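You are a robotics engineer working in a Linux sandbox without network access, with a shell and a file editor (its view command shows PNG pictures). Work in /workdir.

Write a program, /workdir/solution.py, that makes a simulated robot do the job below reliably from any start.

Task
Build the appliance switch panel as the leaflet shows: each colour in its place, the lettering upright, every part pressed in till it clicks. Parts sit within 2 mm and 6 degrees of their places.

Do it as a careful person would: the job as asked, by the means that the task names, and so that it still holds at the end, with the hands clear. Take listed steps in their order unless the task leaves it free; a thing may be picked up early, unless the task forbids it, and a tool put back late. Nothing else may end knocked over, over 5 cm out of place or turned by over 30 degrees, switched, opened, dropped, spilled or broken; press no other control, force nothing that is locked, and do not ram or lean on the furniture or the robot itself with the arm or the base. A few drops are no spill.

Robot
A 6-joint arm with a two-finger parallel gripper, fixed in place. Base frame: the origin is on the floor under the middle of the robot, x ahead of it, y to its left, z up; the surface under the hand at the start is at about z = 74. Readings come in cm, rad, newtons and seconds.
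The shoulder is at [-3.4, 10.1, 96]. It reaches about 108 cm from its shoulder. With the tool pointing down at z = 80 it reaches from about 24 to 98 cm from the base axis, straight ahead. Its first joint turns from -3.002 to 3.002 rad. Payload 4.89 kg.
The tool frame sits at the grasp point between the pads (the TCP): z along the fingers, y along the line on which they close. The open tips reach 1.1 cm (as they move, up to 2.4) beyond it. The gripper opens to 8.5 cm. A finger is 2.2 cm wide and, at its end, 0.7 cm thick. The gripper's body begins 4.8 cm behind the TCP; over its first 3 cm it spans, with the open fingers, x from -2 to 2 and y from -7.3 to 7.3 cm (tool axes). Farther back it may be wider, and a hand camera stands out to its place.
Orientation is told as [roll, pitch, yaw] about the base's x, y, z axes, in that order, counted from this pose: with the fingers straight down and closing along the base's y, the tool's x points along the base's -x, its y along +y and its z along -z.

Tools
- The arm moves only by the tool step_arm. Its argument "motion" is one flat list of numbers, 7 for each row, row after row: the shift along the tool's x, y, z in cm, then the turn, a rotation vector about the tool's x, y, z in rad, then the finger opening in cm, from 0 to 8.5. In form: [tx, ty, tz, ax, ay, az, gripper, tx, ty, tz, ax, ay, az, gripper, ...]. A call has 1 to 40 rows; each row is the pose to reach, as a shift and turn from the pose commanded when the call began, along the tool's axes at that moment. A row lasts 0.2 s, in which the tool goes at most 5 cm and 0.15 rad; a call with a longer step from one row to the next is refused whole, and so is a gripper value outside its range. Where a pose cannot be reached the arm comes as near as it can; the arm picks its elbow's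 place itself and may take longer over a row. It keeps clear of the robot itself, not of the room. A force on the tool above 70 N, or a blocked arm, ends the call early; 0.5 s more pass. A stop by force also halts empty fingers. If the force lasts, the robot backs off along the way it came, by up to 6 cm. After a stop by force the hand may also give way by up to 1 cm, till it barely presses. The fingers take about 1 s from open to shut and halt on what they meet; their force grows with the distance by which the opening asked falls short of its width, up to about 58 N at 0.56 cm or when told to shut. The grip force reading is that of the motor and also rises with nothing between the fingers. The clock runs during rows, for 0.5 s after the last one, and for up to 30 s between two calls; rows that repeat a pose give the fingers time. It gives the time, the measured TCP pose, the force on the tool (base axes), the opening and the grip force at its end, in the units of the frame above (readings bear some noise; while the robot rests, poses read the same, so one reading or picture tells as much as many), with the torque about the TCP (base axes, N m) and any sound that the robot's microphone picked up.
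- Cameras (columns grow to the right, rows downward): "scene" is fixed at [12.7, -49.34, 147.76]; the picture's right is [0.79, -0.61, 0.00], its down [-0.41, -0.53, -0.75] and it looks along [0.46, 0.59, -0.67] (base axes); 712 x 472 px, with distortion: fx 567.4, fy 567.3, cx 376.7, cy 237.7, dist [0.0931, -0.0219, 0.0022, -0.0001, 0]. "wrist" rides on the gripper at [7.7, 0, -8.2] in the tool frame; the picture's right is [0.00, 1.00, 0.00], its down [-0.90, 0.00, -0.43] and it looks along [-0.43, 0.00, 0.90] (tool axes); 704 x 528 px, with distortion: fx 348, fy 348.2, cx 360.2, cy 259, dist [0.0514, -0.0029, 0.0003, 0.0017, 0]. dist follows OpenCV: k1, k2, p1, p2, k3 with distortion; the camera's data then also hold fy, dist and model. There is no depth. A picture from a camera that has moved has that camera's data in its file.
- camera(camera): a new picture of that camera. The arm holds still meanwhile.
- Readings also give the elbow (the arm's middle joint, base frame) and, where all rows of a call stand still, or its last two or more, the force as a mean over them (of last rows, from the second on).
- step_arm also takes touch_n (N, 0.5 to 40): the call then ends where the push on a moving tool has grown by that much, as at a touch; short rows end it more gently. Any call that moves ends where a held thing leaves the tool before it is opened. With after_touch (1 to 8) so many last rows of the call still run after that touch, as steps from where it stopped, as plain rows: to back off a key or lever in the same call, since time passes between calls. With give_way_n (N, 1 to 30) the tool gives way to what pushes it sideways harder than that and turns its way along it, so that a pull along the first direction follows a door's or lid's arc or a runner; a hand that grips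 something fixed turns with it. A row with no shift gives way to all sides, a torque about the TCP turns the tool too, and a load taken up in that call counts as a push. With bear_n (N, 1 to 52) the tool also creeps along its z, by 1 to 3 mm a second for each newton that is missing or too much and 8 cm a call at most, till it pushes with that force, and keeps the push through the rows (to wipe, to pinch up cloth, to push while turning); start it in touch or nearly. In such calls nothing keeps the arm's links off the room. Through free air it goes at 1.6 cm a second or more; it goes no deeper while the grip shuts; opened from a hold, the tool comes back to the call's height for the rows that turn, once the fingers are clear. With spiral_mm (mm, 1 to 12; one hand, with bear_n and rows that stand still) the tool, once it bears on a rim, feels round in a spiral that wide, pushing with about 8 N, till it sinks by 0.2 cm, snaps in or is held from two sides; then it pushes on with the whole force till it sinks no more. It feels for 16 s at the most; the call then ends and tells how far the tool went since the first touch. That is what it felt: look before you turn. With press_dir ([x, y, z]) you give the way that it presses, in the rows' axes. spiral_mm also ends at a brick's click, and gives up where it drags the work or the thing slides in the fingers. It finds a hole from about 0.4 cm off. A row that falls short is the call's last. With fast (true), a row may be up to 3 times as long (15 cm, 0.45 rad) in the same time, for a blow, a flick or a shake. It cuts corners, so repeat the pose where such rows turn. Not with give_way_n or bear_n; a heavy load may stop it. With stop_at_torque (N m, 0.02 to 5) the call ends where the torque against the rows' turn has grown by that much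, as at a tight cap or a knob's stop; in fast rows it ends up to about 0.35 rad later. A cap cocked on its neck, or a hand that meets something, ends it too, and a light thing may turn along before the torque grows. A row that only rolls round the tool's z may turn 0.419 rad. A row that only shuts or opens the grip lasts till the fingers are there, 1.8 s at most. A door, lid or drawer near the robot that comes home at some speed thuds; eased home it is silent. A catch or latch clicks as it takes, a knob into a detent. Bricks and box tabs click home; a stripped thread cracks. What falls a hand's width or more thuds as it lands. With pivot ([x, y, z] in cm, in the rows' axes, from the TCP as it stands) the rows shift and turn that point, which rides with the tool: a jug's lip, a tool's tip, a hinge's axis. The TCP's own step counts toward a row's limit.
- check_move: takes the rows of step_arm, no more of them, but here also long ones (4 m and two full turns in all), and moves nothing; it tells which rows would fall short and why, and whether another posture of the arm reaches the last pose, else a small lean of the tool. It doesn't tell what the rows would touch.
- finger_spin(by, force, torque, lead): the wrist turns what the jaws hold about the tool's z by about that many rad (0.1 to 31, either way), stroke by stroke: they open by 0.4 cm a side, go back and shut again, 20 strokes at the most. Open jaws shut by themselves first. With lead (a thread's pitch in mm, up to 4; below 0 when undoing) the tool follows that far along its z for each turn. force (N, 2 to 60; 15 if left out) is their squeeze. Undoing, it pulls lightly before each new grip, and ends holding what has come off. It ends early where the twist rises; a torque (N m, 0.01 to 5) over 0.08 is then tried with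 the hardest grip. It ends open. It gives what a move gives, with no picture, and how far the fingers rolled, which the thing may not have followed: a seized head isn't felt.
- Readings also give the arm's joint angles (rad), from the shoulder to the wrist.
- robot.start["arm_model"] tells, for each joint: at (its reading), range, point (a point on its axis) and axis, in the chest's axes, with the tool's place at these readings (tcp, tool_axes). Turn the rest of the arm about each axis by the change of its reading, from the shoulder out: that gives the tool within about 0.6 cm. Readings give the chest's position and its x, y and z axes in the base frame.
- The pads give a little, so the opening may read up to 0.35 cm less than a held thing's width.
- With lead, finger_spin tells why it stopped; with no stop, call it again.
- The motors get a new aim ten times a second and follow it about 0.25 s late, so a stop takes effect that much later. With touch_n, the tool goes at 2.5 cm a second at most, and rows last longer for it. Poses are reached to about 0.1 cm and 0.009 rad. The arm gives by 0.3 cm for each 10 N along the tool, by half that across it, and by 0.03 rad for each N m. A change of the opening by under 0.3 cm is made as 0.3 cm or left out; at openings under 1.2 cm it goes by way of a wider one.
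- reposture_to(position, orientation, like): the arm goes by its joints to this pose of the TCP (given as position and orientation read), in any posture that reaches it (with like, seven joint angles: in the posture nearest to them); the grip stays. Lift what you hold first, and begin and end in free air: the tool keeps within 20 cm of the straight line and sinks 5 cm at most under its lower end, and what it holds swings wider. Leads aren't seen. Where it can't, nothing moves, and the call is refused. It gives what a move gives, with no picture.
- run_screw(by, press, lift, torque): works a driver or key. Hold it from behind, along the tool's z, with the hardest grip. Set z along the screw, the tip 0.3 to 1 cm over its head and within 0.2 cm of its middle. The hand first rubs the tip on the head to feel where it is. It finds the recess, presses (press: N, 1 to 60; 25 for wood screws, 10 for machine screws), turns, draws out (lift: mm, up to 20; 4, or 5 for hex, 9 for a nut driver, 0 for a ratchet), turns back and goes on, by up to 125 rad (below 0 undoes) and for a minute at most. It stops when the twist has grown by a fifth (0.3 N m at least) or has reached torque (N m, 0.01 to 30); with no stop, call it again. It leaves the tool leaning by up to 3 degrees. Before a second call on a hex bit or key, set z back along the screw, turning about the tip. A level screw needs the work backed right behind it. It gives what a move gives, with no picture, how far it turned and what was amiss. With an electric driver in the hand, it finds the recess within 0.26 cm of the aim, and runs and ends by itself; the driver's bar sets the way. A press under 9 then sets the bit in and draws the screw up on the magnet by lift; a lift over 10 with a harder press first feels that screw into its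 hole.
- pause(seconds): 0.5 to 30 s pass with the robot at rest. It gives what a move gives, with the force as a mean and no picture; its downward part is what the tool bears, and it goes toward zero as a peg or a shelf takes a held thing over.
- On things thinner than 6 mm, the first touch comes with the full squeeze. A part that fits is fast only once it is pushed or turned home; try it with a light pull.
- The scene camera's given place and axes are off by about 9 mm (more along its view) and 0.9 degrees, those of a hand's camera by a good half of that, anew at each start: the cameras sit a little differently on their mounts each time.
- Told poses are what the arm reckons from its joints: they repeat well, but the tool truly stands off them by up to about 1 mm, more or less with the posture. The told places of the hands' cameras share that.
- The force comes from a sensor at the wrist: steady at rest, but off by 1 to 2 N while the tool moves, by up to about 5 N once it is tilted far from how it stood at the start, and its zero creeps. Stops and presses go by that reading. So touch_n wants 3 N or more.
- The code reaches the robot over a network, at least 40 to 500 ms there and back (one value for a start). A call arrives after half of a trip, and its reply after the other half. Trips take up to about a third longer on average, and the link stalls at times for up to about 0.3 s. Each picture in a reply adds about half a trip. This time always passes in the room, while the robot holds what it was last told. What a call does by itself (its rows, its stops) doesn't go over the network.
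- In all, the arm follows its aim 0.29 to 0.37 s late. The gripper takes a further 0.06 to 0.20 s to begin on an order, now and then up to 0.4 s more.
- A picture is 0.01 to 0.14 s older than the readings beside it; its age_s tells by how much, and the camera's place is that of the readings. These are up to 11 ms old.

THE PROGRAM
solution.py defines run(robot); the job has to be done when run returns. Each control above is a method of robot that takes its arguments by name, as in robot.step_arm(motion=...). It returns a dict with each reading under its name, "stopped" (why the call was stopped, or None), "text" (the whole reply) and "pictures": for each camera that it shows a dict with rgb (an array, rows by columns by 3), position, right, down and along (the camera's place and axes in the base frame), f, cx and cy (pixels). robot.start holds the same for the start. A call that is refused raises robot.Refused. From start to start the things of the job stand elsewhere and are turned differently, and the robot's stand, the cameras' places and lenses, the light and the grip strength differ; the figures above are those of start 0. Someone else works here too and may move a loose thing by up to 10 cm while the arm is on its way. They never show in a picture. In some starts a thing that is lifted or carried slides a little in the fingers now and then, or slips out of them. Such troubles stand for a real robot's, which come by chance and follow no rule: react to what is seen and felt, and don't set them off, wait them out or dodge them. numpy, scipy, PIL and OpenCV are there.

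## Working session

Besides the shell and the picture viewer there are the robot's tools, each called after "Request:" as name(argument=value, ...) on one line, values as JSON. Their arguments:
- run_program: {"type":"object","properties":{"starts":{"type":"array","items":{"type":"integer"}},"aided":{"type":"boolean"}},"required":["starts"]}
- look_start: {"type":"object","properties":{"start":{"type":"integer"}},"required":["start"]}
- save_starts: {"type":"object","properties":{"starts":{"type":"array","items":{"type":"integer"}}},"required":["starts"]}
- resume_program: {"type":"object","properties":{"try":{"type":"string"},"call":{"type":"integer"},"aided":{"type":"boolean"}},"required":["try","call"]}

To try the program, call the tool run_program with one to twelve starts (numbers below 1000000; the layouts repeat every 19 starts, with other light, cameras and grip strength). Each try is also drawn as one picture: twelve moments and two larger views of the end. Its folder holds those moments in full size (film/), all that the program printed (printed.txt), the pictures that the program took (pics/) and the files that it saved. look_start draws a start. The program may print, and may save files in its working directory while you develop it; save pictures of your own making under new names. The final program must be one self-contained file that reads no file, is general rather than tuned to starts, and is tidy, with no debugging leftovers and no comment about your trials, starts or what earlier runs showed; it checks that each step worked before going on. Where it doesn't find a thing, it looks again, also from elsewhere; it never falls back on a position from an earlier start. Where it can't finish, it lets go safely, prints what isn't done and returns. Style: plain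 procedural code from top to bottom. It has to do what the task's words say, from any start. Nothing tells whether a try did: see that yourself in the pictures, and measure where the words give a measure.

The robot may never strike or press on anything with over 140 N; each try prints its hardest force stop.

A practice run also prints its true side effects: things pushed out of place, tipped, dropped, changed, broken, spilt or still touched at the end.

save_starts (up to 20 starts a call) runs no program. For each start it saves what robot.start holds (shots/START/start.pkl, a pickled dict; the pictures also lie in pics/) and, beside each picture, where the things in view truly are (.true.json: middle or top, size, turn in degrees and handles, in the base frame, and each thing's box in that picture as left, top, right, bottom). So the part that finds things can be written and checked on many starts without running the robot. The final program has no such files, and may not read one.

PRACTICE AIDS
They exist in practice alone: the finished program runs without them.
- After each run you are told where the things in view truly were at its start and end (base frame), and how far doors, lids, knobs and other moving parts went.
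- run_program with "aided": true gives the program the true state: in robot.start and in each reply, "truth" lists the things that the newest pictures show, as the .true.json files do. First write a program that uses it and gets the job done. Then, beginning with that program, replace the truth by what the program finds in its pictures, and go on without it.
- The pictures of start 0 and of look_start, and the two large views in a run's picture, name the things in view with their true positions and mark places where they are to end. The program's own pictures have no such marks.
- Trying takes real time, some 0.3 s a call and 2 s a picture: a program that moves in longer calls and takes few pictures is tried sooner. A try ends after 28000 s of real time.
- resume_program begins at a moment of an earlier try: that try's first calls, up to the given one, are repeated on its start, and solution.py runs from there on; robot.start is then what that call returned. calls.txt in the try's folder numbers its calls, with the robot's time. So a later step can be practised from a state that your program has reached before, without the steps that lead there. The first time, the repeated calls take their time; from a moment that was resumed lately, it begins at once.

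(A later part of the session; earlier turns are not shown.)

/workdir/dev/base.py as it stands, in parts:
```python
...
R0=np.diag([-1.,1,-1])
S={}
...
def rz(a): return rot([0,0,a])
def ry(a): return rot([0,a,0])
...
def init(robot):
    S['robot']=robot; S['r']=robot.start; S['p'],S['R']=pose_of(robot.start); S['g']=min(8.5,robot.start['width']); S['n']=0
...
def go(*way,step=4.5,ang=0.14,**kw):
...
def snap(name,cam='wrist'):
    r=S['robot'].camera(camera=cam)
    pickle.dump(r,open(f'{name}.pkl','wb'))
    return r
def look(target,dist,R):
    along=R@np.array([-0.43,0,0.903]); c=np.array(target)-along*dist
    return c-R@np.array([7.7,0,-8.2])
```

View /tmp/a1.png

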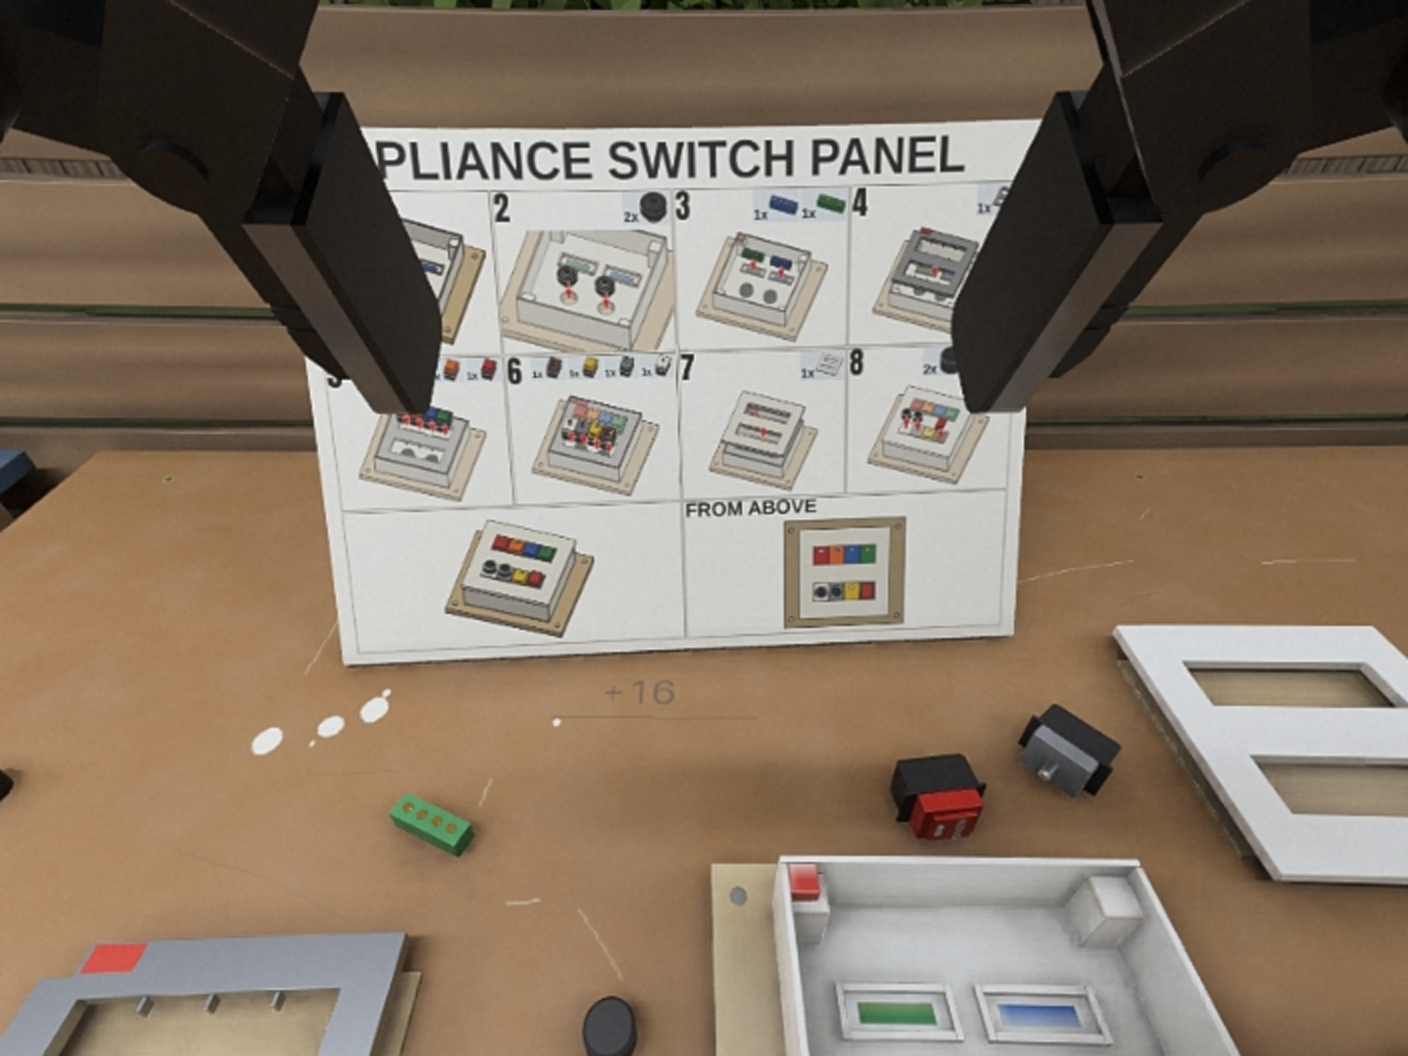

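View /tmp/a6.png

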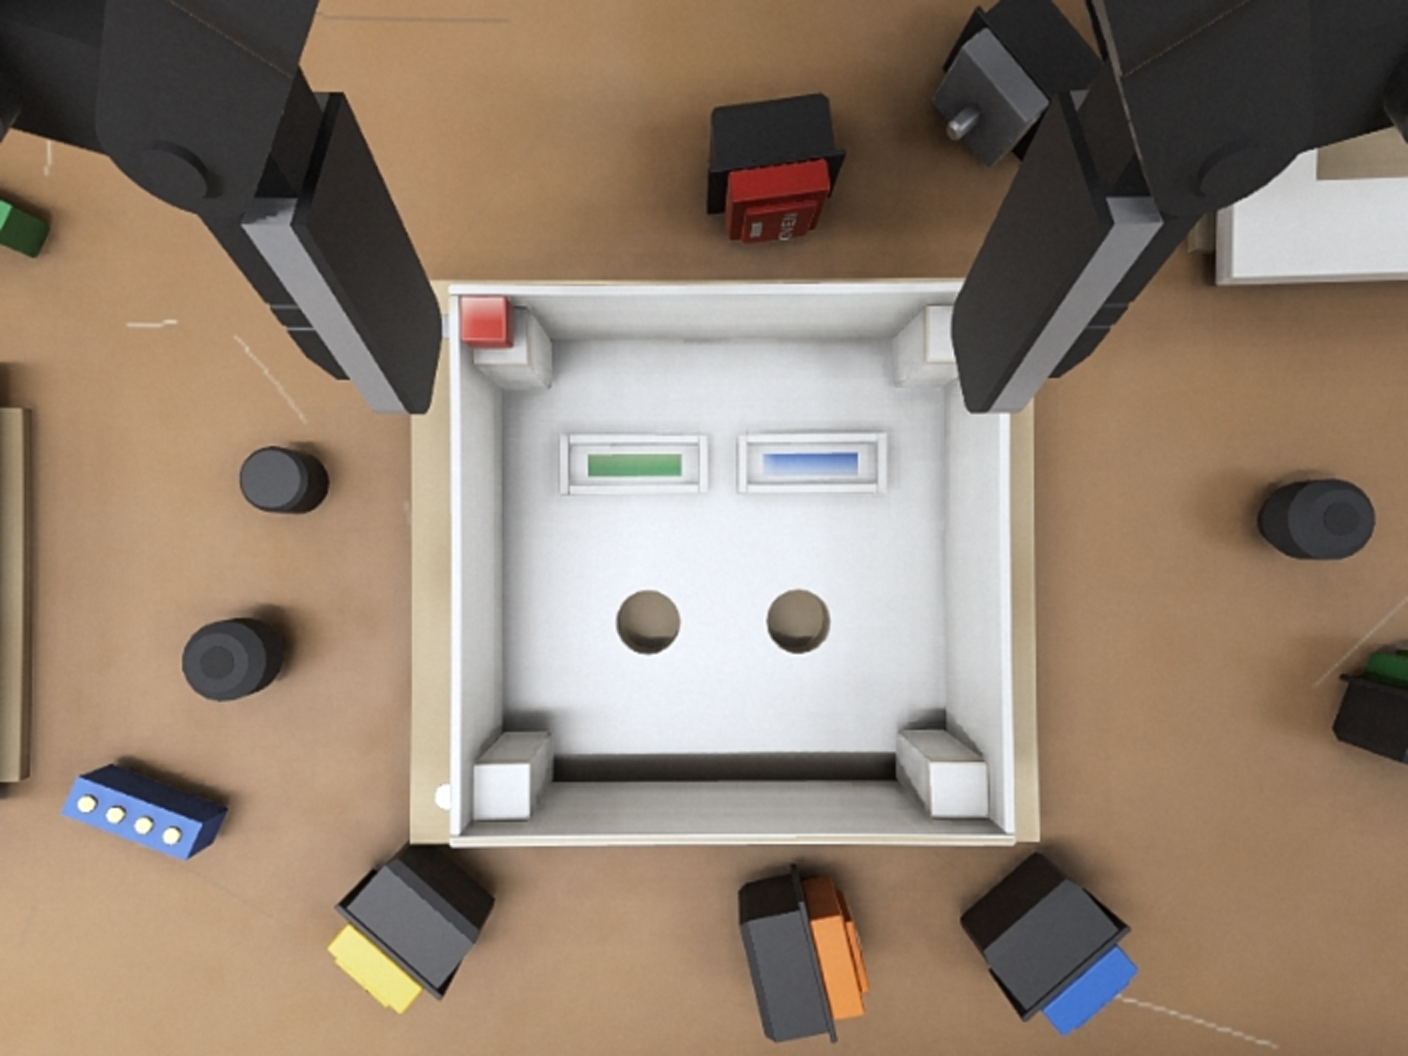

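View /tmp/a2.png

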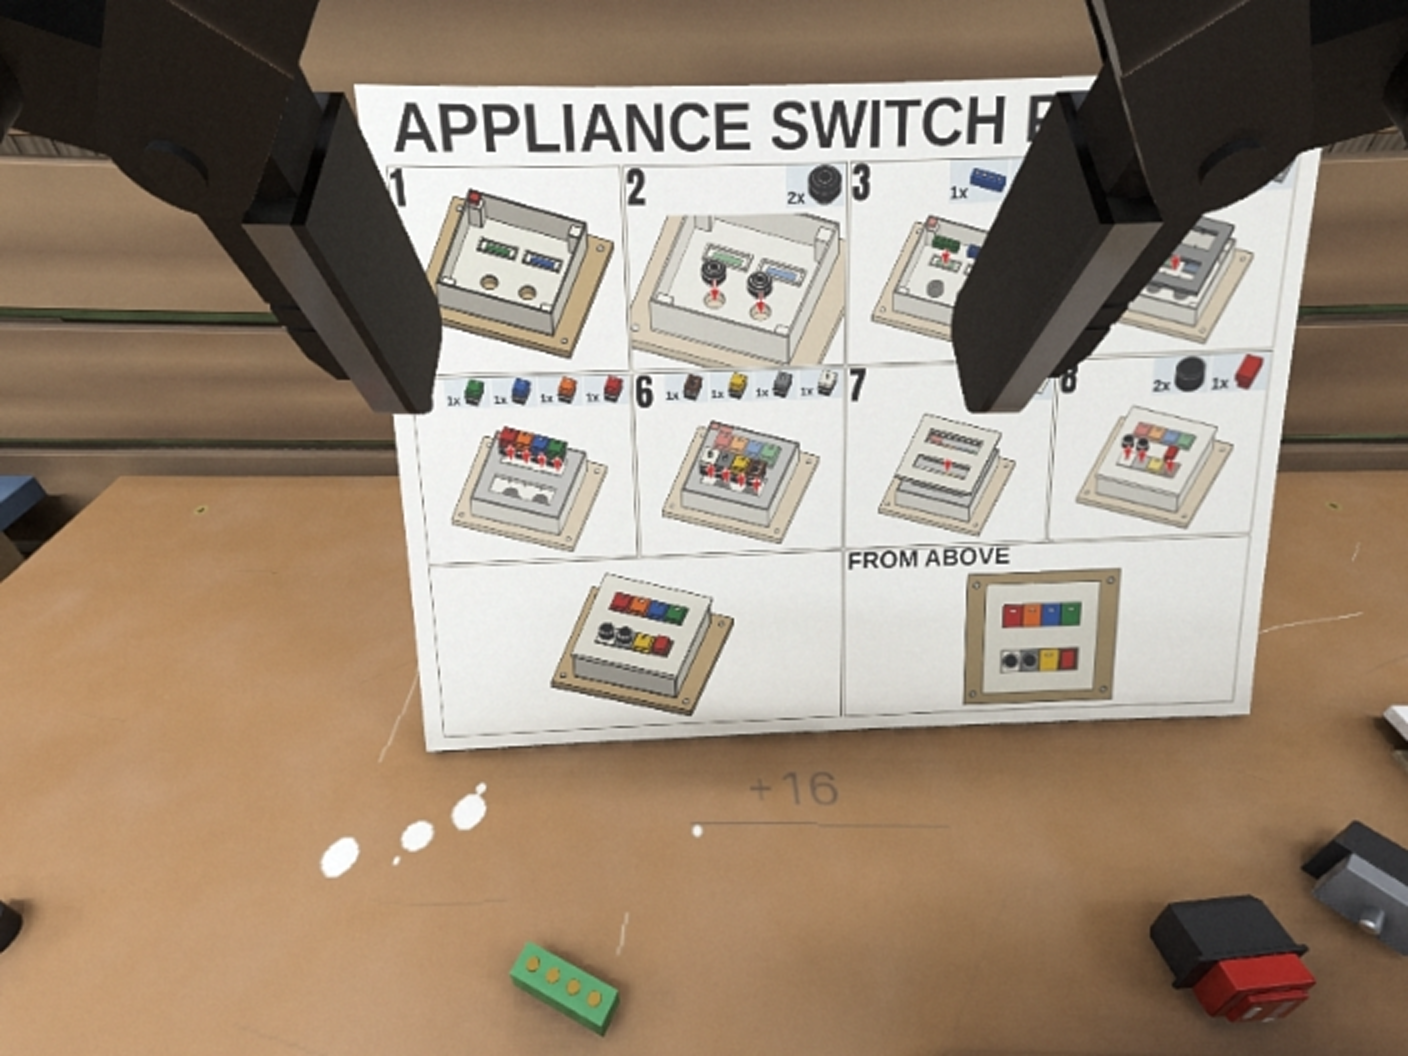

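View /tmp/a3.png

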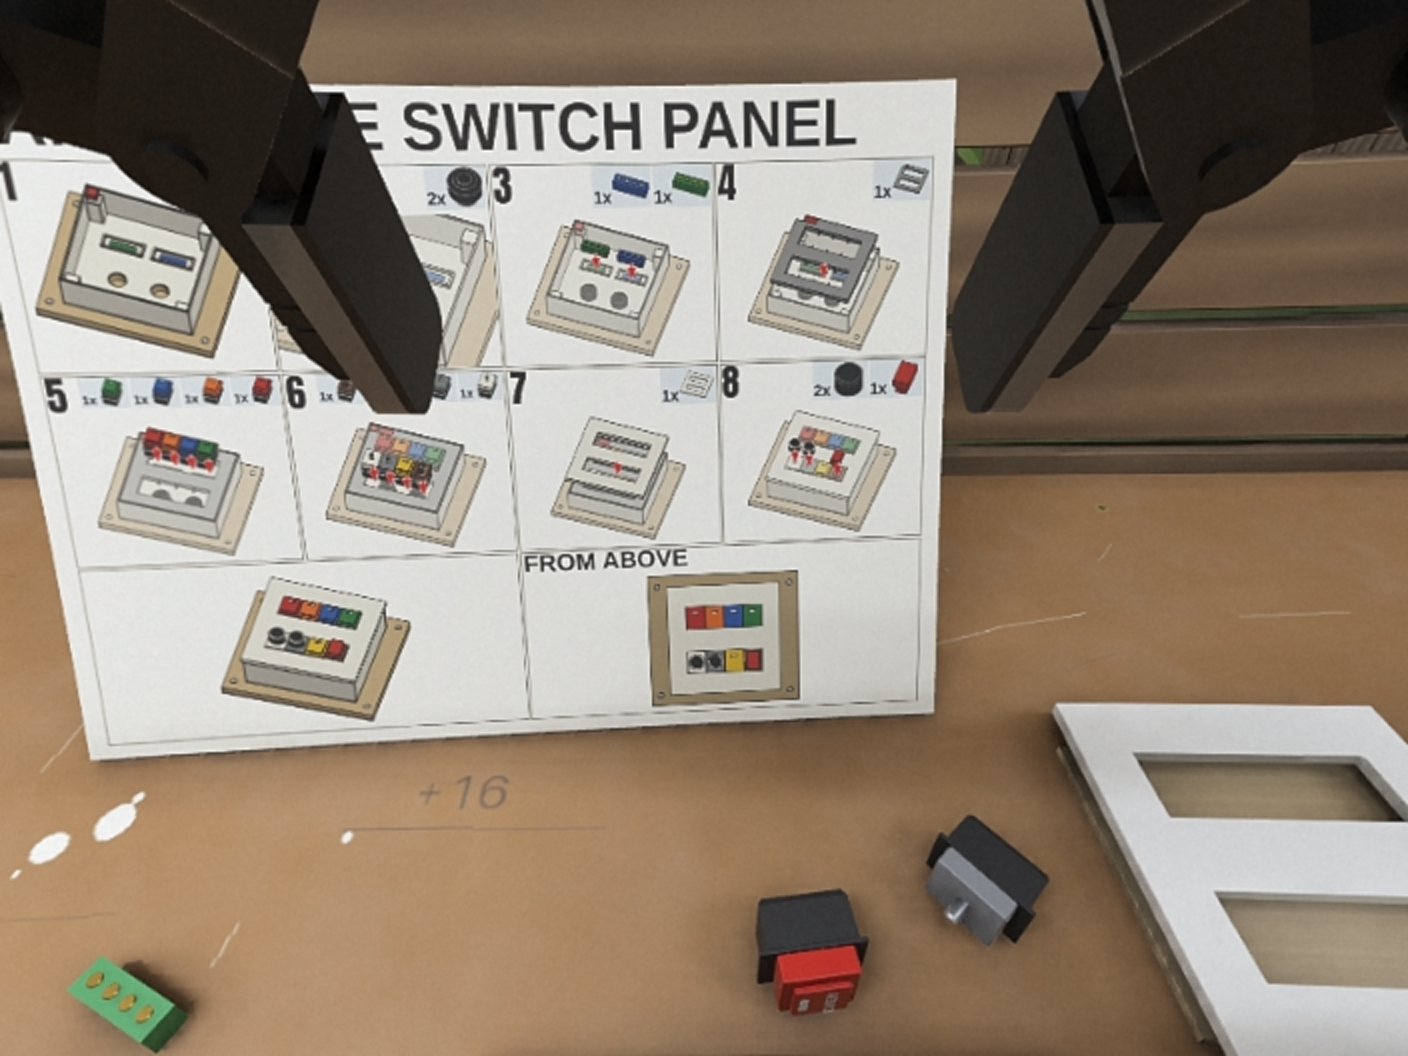

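View /tmp/a7.png

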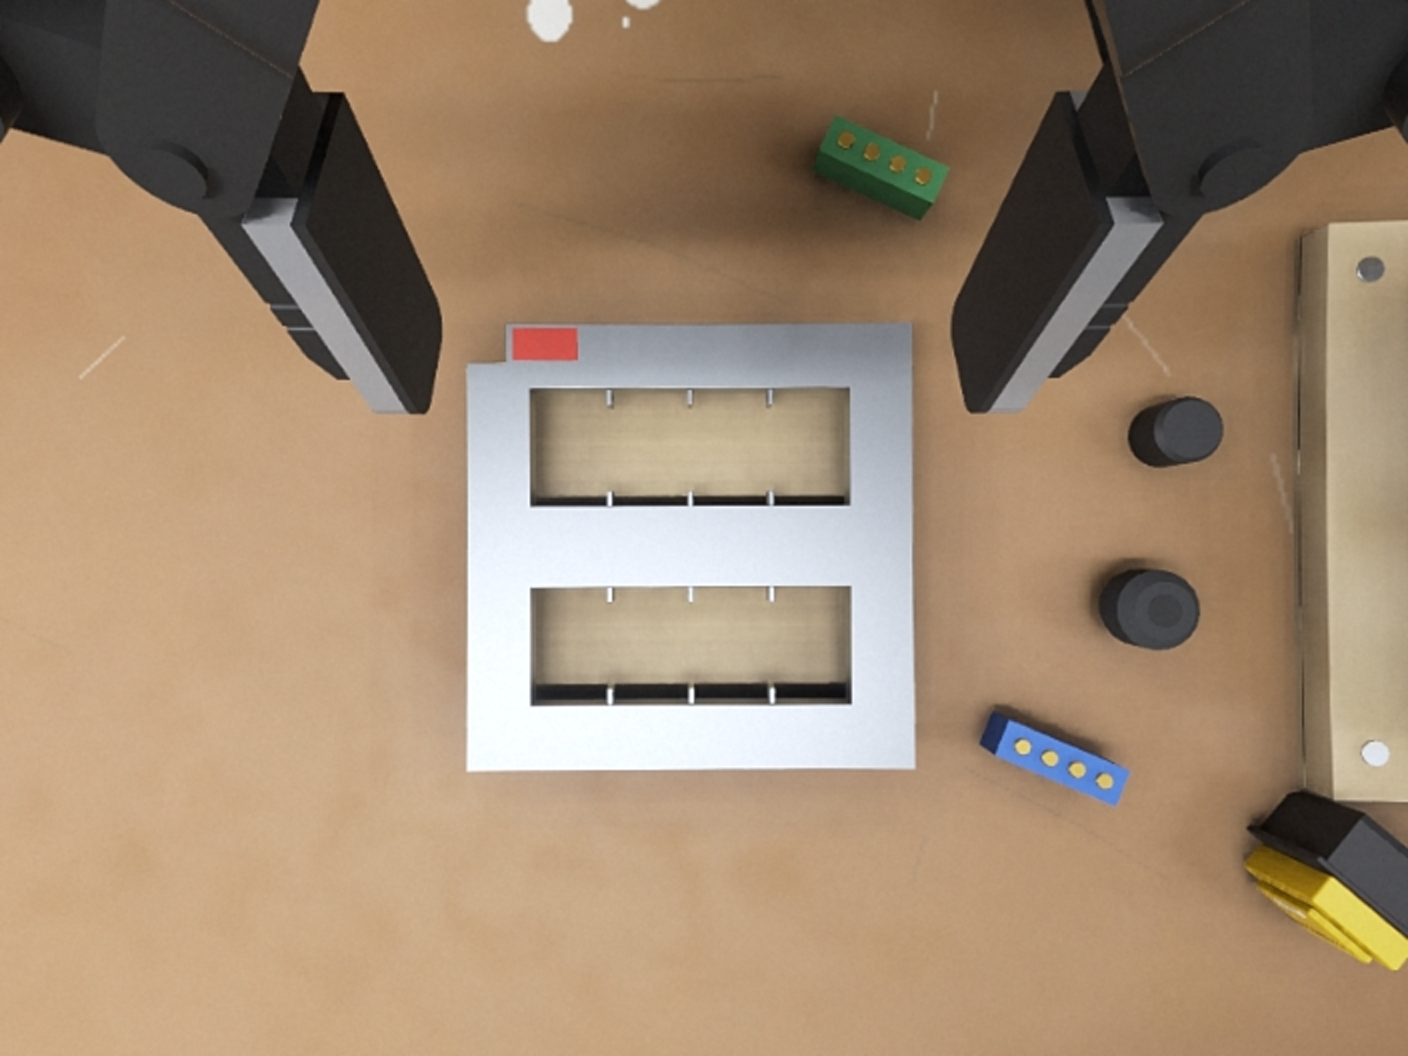

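```bash
cd /workdir; cat > /tmp/lf.py <<'EOF'
import pickle,cv2,numpy as np,json
def proj(c,P):
    d=P-c['position']; X=np.stack([d@c['right'],d@c['down'],d@c['along']],-1)
    x=X[...,0]/X[...,2]; y=X[...,1]/X[...,2]; k=c['dist']; r=x*x+y*y; s=1+k[0]*r+k[1]*r*r
    return (c['cx']+c['f']*x*s).astype('f4'),(c['cy']+c['fy']*y*s).astype('f4')
T=[]
for i in range(19):
    s=pickle.load(open(f'shots/{i}/start.pkl','rb')); c=s['pictures']['scene']
    t=json.load(open(f'shots/{i}/pics/000_scene.true.json'))['things']
    g=[a for a in t if a['name']=='grid frame'][0]['centre']
    u,v=np.meshgrid(np.linspace(22,-22,352),np.linspace(32,-4,288))
    P=np.stack([g[0]+23+v*0.42,g[1]-21+u,74+v*0.9],-1)
    T.append(cv2.remap(c['rgb'][...,::-1].copy(),*proj(c,P),cv2.INTER_CUBIC))
T.append(T[0]*0)
cv2.imwrite('/tmp/lf.png',np.vstack([np.hstack(T[k:k+5]) for k in range(0,20,5)]))
EOF
python /tmp/lf.py; python -c "
import cv2,numpy as np
a=[cv2.resize(cv2.imread(f'/tmp/a{i}.png'),(704,528),interpolation=cv2.INTER_AREA) for i in (4,8,9,10)]
cv2.imwrite('/tmp/m.png',np.vstack([np.hstack(a[:2]),np.hstack(a[2:])]))"
```

```text
(no output)
```

View /tmp/lf.png

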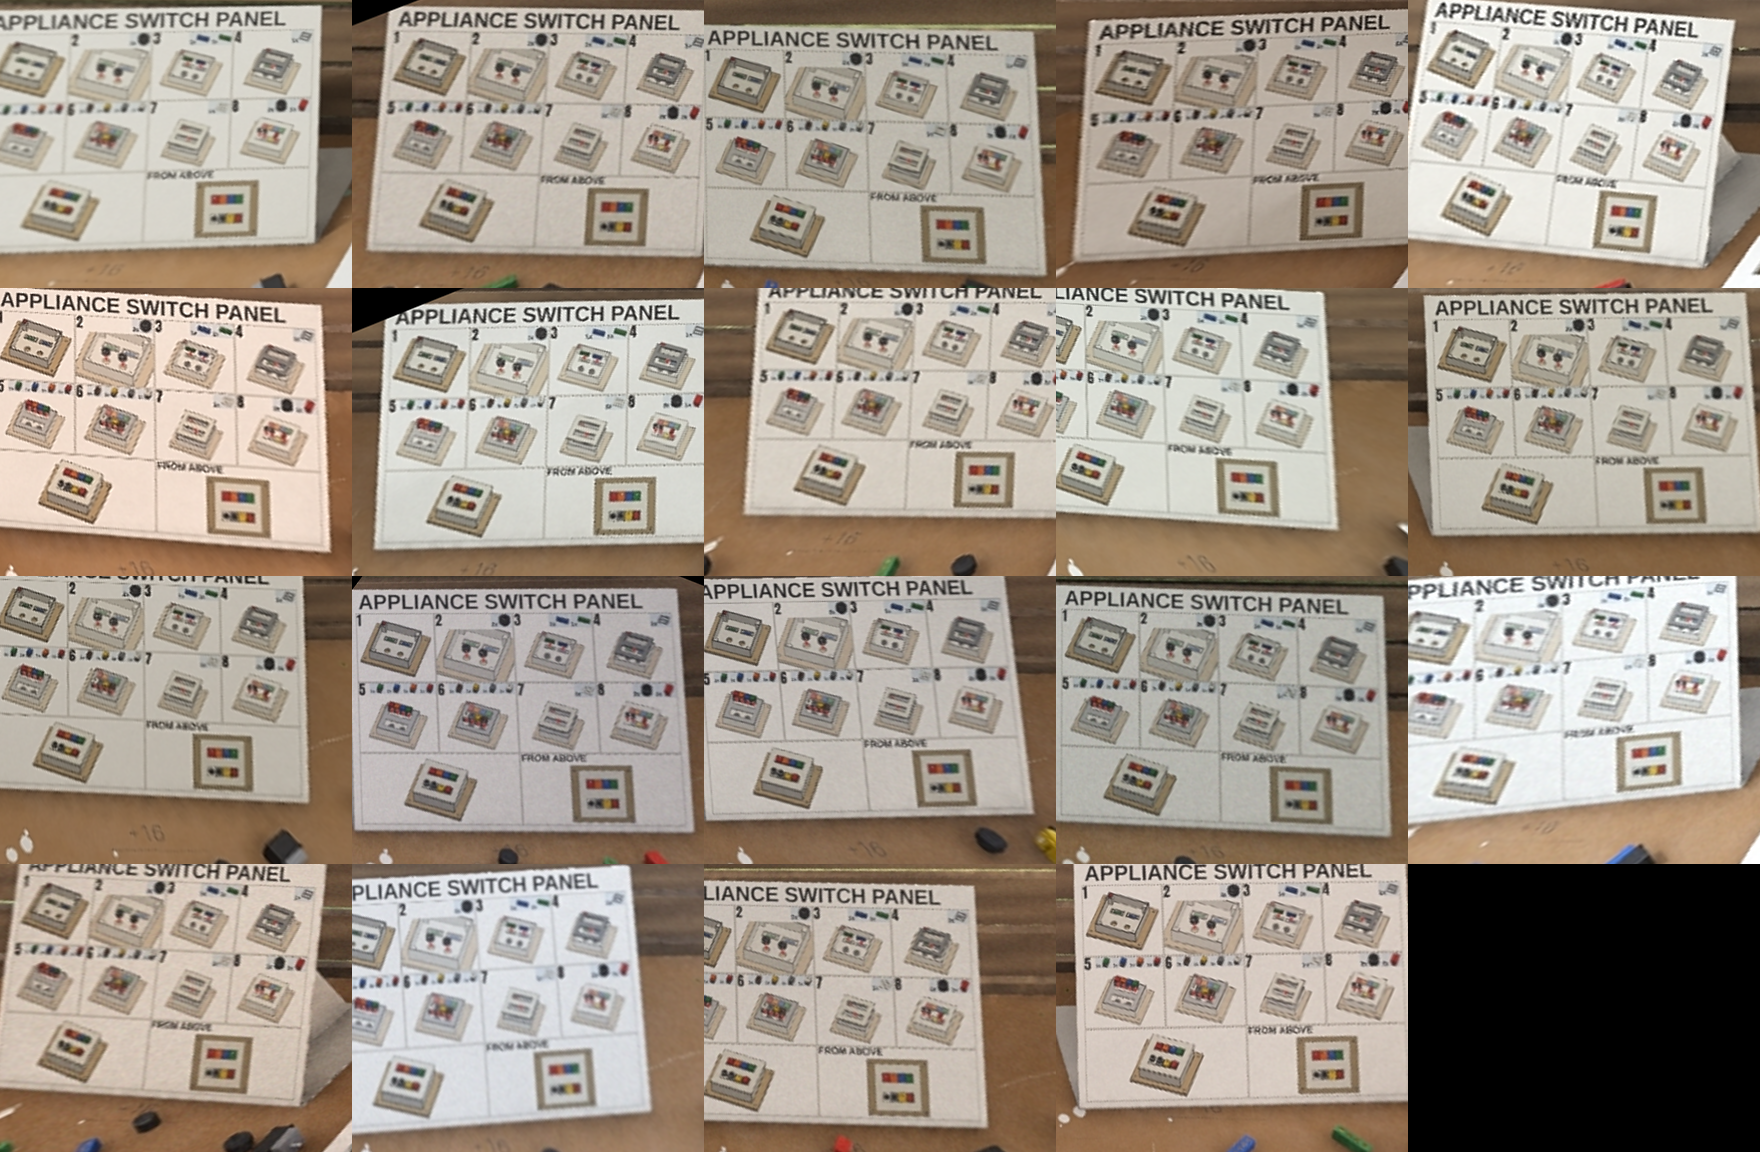

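View /tmp/m.png

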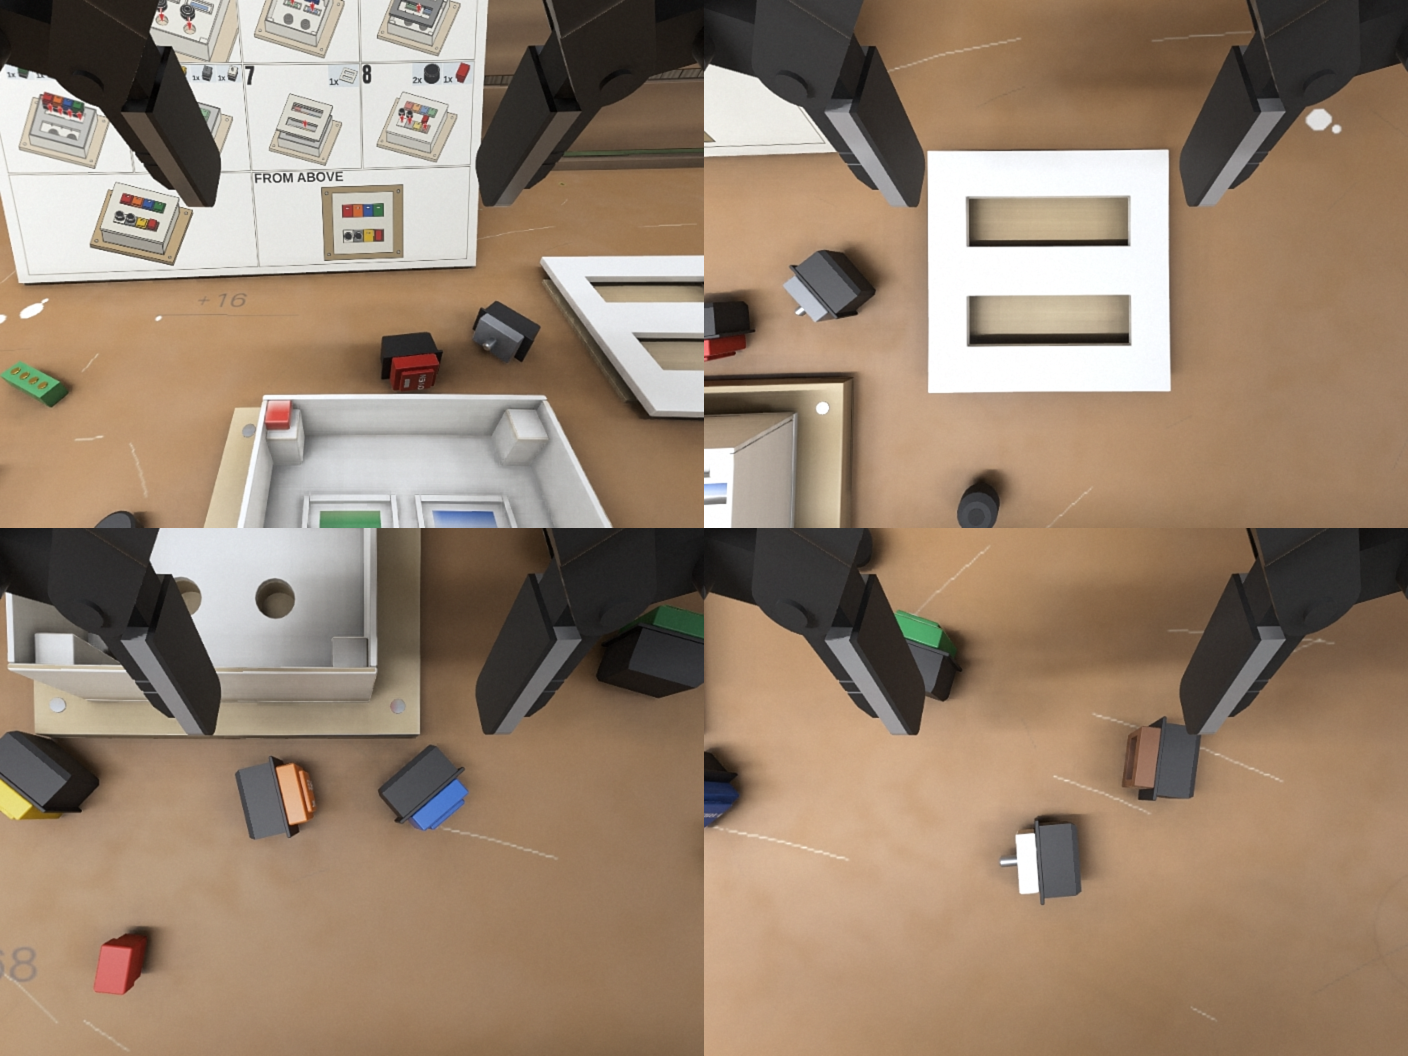

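```bash
cd /workdir; cat > dev/e2.py <<'EOF'
def run(robot):
    init(robot); d=np.radians
    k=[0]
    def view(t,dist,yaw,pitch,name):
        R=rz(d(yaw))@ry(d(pitch))@R0
        p=look(t,dist,R)
        hi=S['p'].copy(); hi[2]=max(hi[2],p[2],90); h2=p.copy(); h2[2]=hi[2]
        r=go((hi,None,8.5),(h2,R,8.5),(p,R,8.5),(p,R,8.5))
        if r['stopped']: print(name,r['text'])
        snap(f'{name}{k[0]:02d}'); k[0]+=1
    for yaw,pitch,dist in [(0,25,24),(0,0,26),(60,0,26),(120,10,25),(-60,10,24),(-130,20,24),(0,45,24),(0,-25,24)]:
        view([63,12,77],dist,yaw,pitch,'box')
    for yaw,pitch,dist in [(0,25,20),(90,0,22),(-45,-30,20),(150,15,22)]:
        view([61.5,41,76],dist,yaw,pitch,'frame')
    for yaw,pitch,dist in [(0,25,22),(-70,0,24),(-10,-35,22),(-140,10,22)]:
        view([78.5,-12,76],dist,yaw,pitch,'cover')
    for yaw,pitch,dist in [(0,25,16),(-90,-25,15),(90,-25,15),(0,-35,15)]:
        view([49,-20,75],dist,yaw,pitch,'dim')
    for yaw,pitch,dist in [(13,25,16),(103,-30,14),(41,-30,14)]:
        view([50.2,7 if yaw!=41 else 1,75],dist,yaw,pitch,'hob')
    for yaw,pitch,dist in [(-8,25,15),(-8,-35,13),(-98,-35,13)]:
        view([41.6,16.6,75],dist,yaw,pitch,'carr')
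    for yaw,pitch,dist in [(0,25,17),(-20,-35,15),(-70,-30,17)]:
        view([58.5,27,75],dist,yaw,pitch,'grom')
    go(([45,30,90],R0,8.5))
    for w in [8.5,6,4,3,2,1.2,0]:
        go((None,None,w),(None,None,w)); snap(f'grip{k[0]}'); k[0]+=1; print(S['r']['width'])
    for w in [0,3,8.5]:
        go(([42,32,78],R0,w),(None,None,w),(None,None,w))
        r=go(([42,32,74.5],R0,w),step=0.25,touch_n=4); print(r['text'])
        r=robot.pause(seconds=0.5); print(r['text'])
EOF
cat dev/base.py dev/e2.py > solution.py
```

```text
(no output)
```

Request:
run_program(starts=[0])

```text
start 0: the program ran to its end; ended at 137 s after 82 calls; force stops 0; side effects: none; picture: runs/003_start0/film.png
truly, at the start (base frame, cm): cable grommet middle [59.4, 26.5, 75.0], turned 12.0 degrees; cable grommet middle [63.6, -7.5, 75.0], turned -97.0 degrees; earth terminal block middle [73.7, 34.8, 74.7], turned 65.0 degrees; neutral terminal block middle [54.6, 29.3, 74.7], turned 67.0 degrees; grid frame middle [61.5, 41.0, 75.6], turned -90.0 degrees; oven switch module middle [74.8, 9.4, 75.2], turned 7.0 degrees; hob switch module middle [50.1, 8.5, 75.2], turned 103.0 degrees; fridge switch module middle [50.4, 0.9, 75.2], turned 41.0 degrees; dishwasher switch module middle [57.6, -11.1, 75.2], turned 162.0 degrees; dimmer module middle [46.9, -17.4, 75.2], turned -86.0 degrees; fan module middle [77.2, 2.1, 75.2], turned -50.0 degrees; microwave switch module middle [51.1, 20.9, 75.2], turned -41.0 degrees; fuse module middle [51.9, -23.9, 75.2], turned -97.0 degrees; cover plate middle [78.5, -12.0, 75.6], turned -90.0 degrees; fuse carrier middle [41.6, 16.6, 74.9], turned -98.0 degrees; control knob middle [76.4, 58.1, 74.7], turned -164.0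 degrees
truly, at the end (base frame, cm): cable grommet middle [59.4, 26.5, 75.0], turned 12.0 degrees; cable grommet middle [63.6, -7.5, 75.0], turned -97.0 degrees; earth terminal block middle [73.7, 34.8, 74.7], turned 65.0 degrees; neutral terminal block middle [54.6, 29.3, 74.7], turned 67.0 degrees; grid frame middle [61.5, 41.0, 75.6], turned -90.0 degrees; oven switch module middle [74.8, 9.4, 75.2], turned 7.0 degrees; hob switch module middle [50.1, 8.5, 75.2], turned 103.0 degrees; fridge switch module middle [50.4, 0.9, 75.2], turned 41.0 degrees; dishwasher switch module middle [57.6, -11.1, 75.2], turned 162.0 degrees; dimmer module middle [46.9, -17.4, 75.2], turned -86.0 degrees; fan module middle [77.2, 2.1, 75.2], turned -50.0 degrees; microwave switch module middle [51.1, 20.9, 75.2], turned -41.0 degrees; fuse module middle [51.9, -23.9, 75.2], turned -97.0 degrees; cover plate middle [78.5, -12.0, 75.6], turned -90.0 degrees; fuse carrier middle [41.6, 16.6, 74.9], turned -98.0 degrees; control knob middle [76.4, 58.1, 74.7], turned -164.0 degrees
8.51
6.04
4.03
3.04
2.05
1.25
0.0
time: 124.0
position: [-0.46, 54.72, 75.95]
orientation: [-0.925, 0.155, 0.216]
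wrist_force: [-0.7, 2.2, 3.3]
torque: [0.16, 0.05, 0.01]
width: 0.0
gripper_force: 41.9
joint angles: [1.503, 0.963, 0.0, 1.203, 1.237, 1.705, 1.278]
elbow: [7.7, 34.77, 120.31]
joints allow a turn about the tool's z of: [1.745, -4.189]
chest position: [0.02, 0.01, 95.98]
chest axes: [[1.0, 0.0, 0.0], [0.0, 1.0, 0.0], [0.0, 0.0, 1.0]]
time: 125.1
position: [-0.47, 54.71, 75.95]
orientation: [-0.925, 0.155, 0.216]
wrist_force: [-0.6, 2.3, 3.4]
mean force: [-0.57, 2.08, 3.51]
torque: [0.16, 0.06, 0.0]
width: 0.0
gripper_force: 42.2
joint angles: [1.503, 0.963, 0.0, 1.203, 1.237, 1.705, 1.278]
elbow: [7.7, 34.77, 120.31]
chest position: [0.02, 0.01, 95.98]
chest axes: [[1.0, 0.0, 0.0], [0.0, 1.0, 0.0], [0.0, 0.0, 1.0]]
time: 129.9
position: [-0.5, 54.75, 75.95]
orientation: [-0.925, 0.155, 0.216]
wrist_force: [-0.6, 2.7, 3.7]
torque: [0.17, 0.06, -0.02]
width: 3.0
gripper_force: 0.1
joint angles: [1.504, 0.963, 0.0, 1.201, 1.237, 1.705, 1.278]
elbow: [7.59, 34.91, 120.29]
joints allow a turn about the tool's z of: [1.745, -4.189]
chest position: [0.02, 0.01, 95.98]
chest axes: [[1.0, 0.0, 0.0], [0.0, 1.0, 0.0], [0.0, 0.0, 1.0]]
time: 131.1
position: [-0.5, 54.74, 75.95]
orientation: [-0.925, 0.155, 0.216]
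wrist_force: [-0.6, 2.5, 3.6]
mean force: [-0.55, 2.46, 3.72]
torque: [0.18, 0.06, -0.01]
width: 3.0
gripper_force: 0.0
joint angles: [1.504, 0.963, 0.0, 1.201, 1.237, 1.705, 1.278]
elbow: [7.59, 34.91, 120.29]
chest position: [0.02, 0.01, 95.98]
chest axes: [[1.0, 0.0, 0.0], [0.0, 1.0, 0.0], [0.0, 0.0, 1.0]]
time: 135.9
position: [-0.56, 54.78, 75.94]
orientation: [-0.921, 0.155, 0.216]
wrist_force: [-0.6, 2.1, 3.4]
torque: [0.19, 0.05, -0.01]
width: 8.47
gripper_force: 0.0
joint angles: [1.504, 0.962, 0.0, 1.204, 1.243, 1.705, 1.278]
elbow: [7.6, 34.8, 120.3]
joints allow a turn about the tool's z of: [1.745, -4.189]
chest position: [0.02, 0.01, 95.98]
chest axes: [[1.0, 0.0, 0.0], [0.0, 1.0, 0.0], [0.0, 0.0, 1.0]]
time: 137.1
position: [-0.56, 54.77, 75.93]
orientation: [-0.921, 0.155, 0.216]
wrist_force: [-0.4, 2.1, 3.2]
mean force: [-0.51, 2.08, 3.36]
torque: [0.16, 0.05, -0.02]
width: 8.47
gripper_force: 0.0
joint angles: [1.504, 0.962, 0.0, 1.204, 1.243, 1.705, 1.278]
elbow: [7.6, 34.8, 120.3]
chest position: [0.02, 0.01, 95.98]
chest axes: [[1.0, 0.0, 0.0], [0.0, 1.0, 0.0], [0.0, 0.0, 1.0]]
```

```bash
cd /workdir; python -c "
import pickle,glob,re
for f in sorted(glob.glob('runs/003_start0/*.pkl'),key=lambda f:int(re.findall(r'(\d+)\.pkl',f)[0])):
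    r=pickle.load(open(f,'rb')); print(f[16:],r['position'],r['orientation'],r['joint angles'])
" | head -24
```

```text
Traceback (most recent call last):
  File "<string>", line 4, in <module>
    r=pickle.load(open(f,'rb')); print(f[16:],r['position'],r['orientation'],r['joint angles'])
                                              ~^^^^^^^^^^^^
KeyError: 'position'
```

```bash
cd /workdir; python -c "
import pickle,glob,re
for f in sorted(glob.glob('runs/003_start0/*.pkl'),key=lambda f:int(re.findall(r'(\d+)\.pkl',f)[0])):
    r=pickle.load(open(f,'rb')); c=r['pictures']['wrist']; print(f[16:],c['position'],c['along'],c['right'])
print(r['text'],r.keys())
" | head -50
```

```text
box00.pkl [ 62.54  12.06 101.04] [ 7.e-03  8.e-04 -1.e+00] [0.e+00 1.e+00 9.e-04]
box01.pkl [ 51.58  12.1  100.44] [ 0.4262  0.0019 -0.9046] [0.0011 1.     0.0026]
box02.pkl [ 57.19   2.2  100.44] [ 0.2127  0.3718 -0.9036] [-0.8663  0.4994  0.0016]
box03.pkl [ 66.4    6.02 101.12] [-0.1392  0.2325 -0.9626] [-0.8664 -0.4992  0.0046]
box04.pkl [ 59.73  17.8  100.15] [ 0.1302 -0.2305 -0.9643] [ 0.8652  0.5015 -0.0031]
box05.pkl [ 64.68  13.89 100.95] [-0.0637 -0.0727 -0.9954] [ 0.767  -0.6417 -0.0022]
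box06.pkl [70.78 12.02 99.7 ] [-0.3346  0.0051 -0.9424] [5.0e-04 1.0e+00 5.1e-03]
box07.pkl [44.24 12.14 92.22] [ 7.684e-01 -3.000e-04 -6.399e-01] [0.0027 1.     0.0028]
frame08.pkl [61.09 41.09 96.01] [ 0.0062  0.001  -1.    ] [-0.0027  1.      0.001 ]
frame09.pkl [61.32 31.32 95.82] [-0.      0.4291 -0.9033] [-1.      0.0042  0.002 ]
frame10.pkl [49.75 52.8  87.24] [ 0.5834 -0.5786 -0.5699] [0.7059 0.7084 0.0034]
frame11.pkl [63.96 50.12 97.45] [-0.1749 -0.5159 -0.8386] [ 0.6048 -0.7284  0.322 ]
cover12.pkl [64.1  51.01 99.5 ] [-0.1742 -0.5166 -0.8383] [ 0.6056 -0.7276  0.3225]
cover13.pkl [ 64.52  52.24 101.75] [-0.1711 -0.5158 -0.8395] [ 0.6178 -0.7199  0.3164]
cover14.pkl [55.52 60.96 86.15] [ 0.2166 -0.9528 -0.2128] [0.9731 0.1933 0.1251]
cover15.pkl [60.54 59.34 95.48] [-0.1302 -0.876  -0.4644] [ 0.8009 -0.3691  0.4716]
dim16.pkl [ 29.8   41.44 105.78] [ 0.0362 -0.7615 -0.6472] [-0.2346  0.623  -0.7462]
dim17.pkl [27.71 43.78 92.78] [ 0.1967 -0.9672  0.1609] [ 0.9722  0.1711 -0.1598]
dim18.pkl [ 33.    29.08 110.29] [-0.1635 -0.0011 -0.9865] [-0.9715 -0.1735  0.1613]
dim19.pkl [ 17.59  32.59 102.16] [ 0.8591 -0.227  -0.4589] [-0.2335  0.6241 -0.7458]
hob20.pkl [24.69 58.52 86.17] [ 0.0312 -0.7369 -0.6753] [-0.449   0.5933 -0.6681]
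hob21.pkl [30.32 45.54 88.27] [-0.3504  0.0413 -0.9356] [-0.896  -0.3057  0.3221]
hob22.pkl [19.78 42.25 91.77] [ 0.4945  0.0111 -0.8691] [-0.8135  0.3579 -0.4582]
carr23.pkl [14.05 62.4  79.14] [ 0.051  -0.7561 -0.6525] [-0.0854  0.6476 -0.7572]
carr24.pkl [ 3.27 54.72 73.95] [ 0.879  -0.3031 -0.3679] [-0.0969  0.642  -0.7606]
carr25.pkl [ 8.07 69.75 73.13] [ 0.5093 -0.8282  0.2339] [ 0.8214  0.3868 -0.4192]
grom26.pkl [ 8.08 69.75 73.27] [ 0.5097 -0.8283  0.2327] [ 0.8211  0.3875 -0.4191]
grom27.pkl [ 7.97 69.8  73.22] [ 0.5102 -0.8282  0.2317] [ 0.8208  0.3887 -0.4185]
grom28.pkl [ 7.93 69.88 73.44] [ 0.5117 -0.8279  0.2292] [ 0.8198  0.3908 -0.4184]
grip29.pkl [-6.65 71.59 92.28] [ 0.4884 -0.63   -0.6038] [-0.2506  0.5616 -0.7886]
grip30.pkl [-6.65 71.59 92.29] [ 0.4884 -0.6299 -0.6038] [-0.2506  0.5616 -0.7886]
grip31.pkl [-6.65 71.59 92.29] [ 0.4884 -0.6299 -0.6038] [-0.2506  0.5616 -0.7886]
grip32.pkl [-6.65 71.59 92.29] [ 0.4884 -0.6299 -0.6038] [-0.2506  0.5616 -0.7886]
grip33.pkl [-6.65 71.59 92.29] [ 0.4884 -0.6299 -0.6038] [-0.2506  0.5616 -0.7886]
grip34.pkl [-6.65 71.59 92.29] [ 0.4884 -0.6299 -0.6038] [-0.2506  0.5616 -0.7886]
grip35.pkl [-6.65 71.59 92.29] [ 0.4884 -0.6299 -0.6038] [-0.2506  0.5616 -0.7886]
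taken dict_keys(['stopped', 'text', 'taken', 'pictures'])
```

```bash
cd /workdir; cat > dev/base.py <<'EOF'
import numpy as np, cv2, time, pickle
from scipy.spatial.transform import Rotation as Rot
R0=np.diag([-1.,1,-1])
S={}
d=np.radians
def rot(v): return cv2.Rodrigues(np.array(v,float))[0]
def rvec(R): return Rot.from_matrix(R).as_rotvec()
def rz(a): return rot([0,0,a])
def ry(a): return rot([0,a,0])
def rx(a): return rot([a,0,0])
def wrap(a): return (a+np.pi)%(2*np.pi)-np.pi
def pose_of(r): return np.array(r['position'],float), Rot.from_euler('xyz',r['orientation']).as_matrix()@R0
def init(robot):
    S['robot']=robot; S['r']=robot.start; S['p'],S['R']=pose_of(robot.start); S['g']=min(8.5,robot.start['width']); S['n']=0
def swing_twist(p,R):
    z=R[:,2]; ax=np.cross([0,0,-1],z); s=np.linalg.norm(ax)
    v=ax/s*np.arctan2(s,-z[2]) if s>1e-9 else np.zeros(3)
    Q=rot(-v)@R@R0; b=np.arctan2(p[1],p[0]-6)-np.arcsin(13.4/max(14,np.hypot(p[0]-6,p[1])))
    return np.r_[v[:2],b+wrap(np.arctan2(Q[1,0],Q[0,0])-b)]
def rows_to(way,step=4.5,ang=0.13):
    p,R,g=S['p'],S['R'],S['g']; rows=[]
    for (q,Q,h) in way:
        q=p if q is None else np.array(q,float); Q=R if Q is None else Q; h=g if h is None else h
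        a,b=swing_twist(p,R),swing_twist(q,Q)
        n=max(1,int(np.ceil(max(np.linalg.norm(q-p)/step,np.linalg.norm(b-a)/ang))))
        for i in range(1,n+1):
            c=a+(b-a)*i/n
            rows.append((p+(q-p)*i/n,rot([c[0],c[1],0])@rz(c[2])@R0,h))
        p,R,g=q,Q,h
    return rows
def go(*way,step=4.5,ang=0.13,**kw):
    rows=rows_to(way,step,ang)
    while rows:
        part,rows=rows[:40],rows[40:]
        m=[]
        for p,R,g in part: m+=[*(S['R'].T@(p-S['p'])),*rvec(S['R'].T@R),g]
        r=S['robot'].step_arm(motion=[float(x) for x in m],**kw)
        S['r']=r; S['p'],S['R'],S['g']=part[-1]
        p,R=pose_of(r)
        off=np.linalg.norm(p-S['p'])>1.5 or np.linalg.norm(rvec(R.T@S['R']))>0.06
        if r['stopped'] or off or 'bear_n' in kw:
            S['p'],S['R']=p,R
            if off and not kw: print('OFF',r['text'])
            break
    return r
def snap(name,cam='wrist'):
    r=S['robot'].camera(camera=cam); r['state']=S['r']
    pickle.dump(r,open(f'{name}.pkl','wb'))
    return r
def look(target,dist,R):
    along=R@np.array([-0.43,0,0.903]); c=np.array(target)-along*dist
    return c-R@np.array([7.7,0,-8.2])
EOF
sed -i 's/; d=np.radians//; s/(150,15,22)/(160,15,22)/; s/(-140,10,22)/(60,10,22)/' dev/e2.py; cat dev/base.py dev/e2.py > solution.py
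```

```text
(no output)
```

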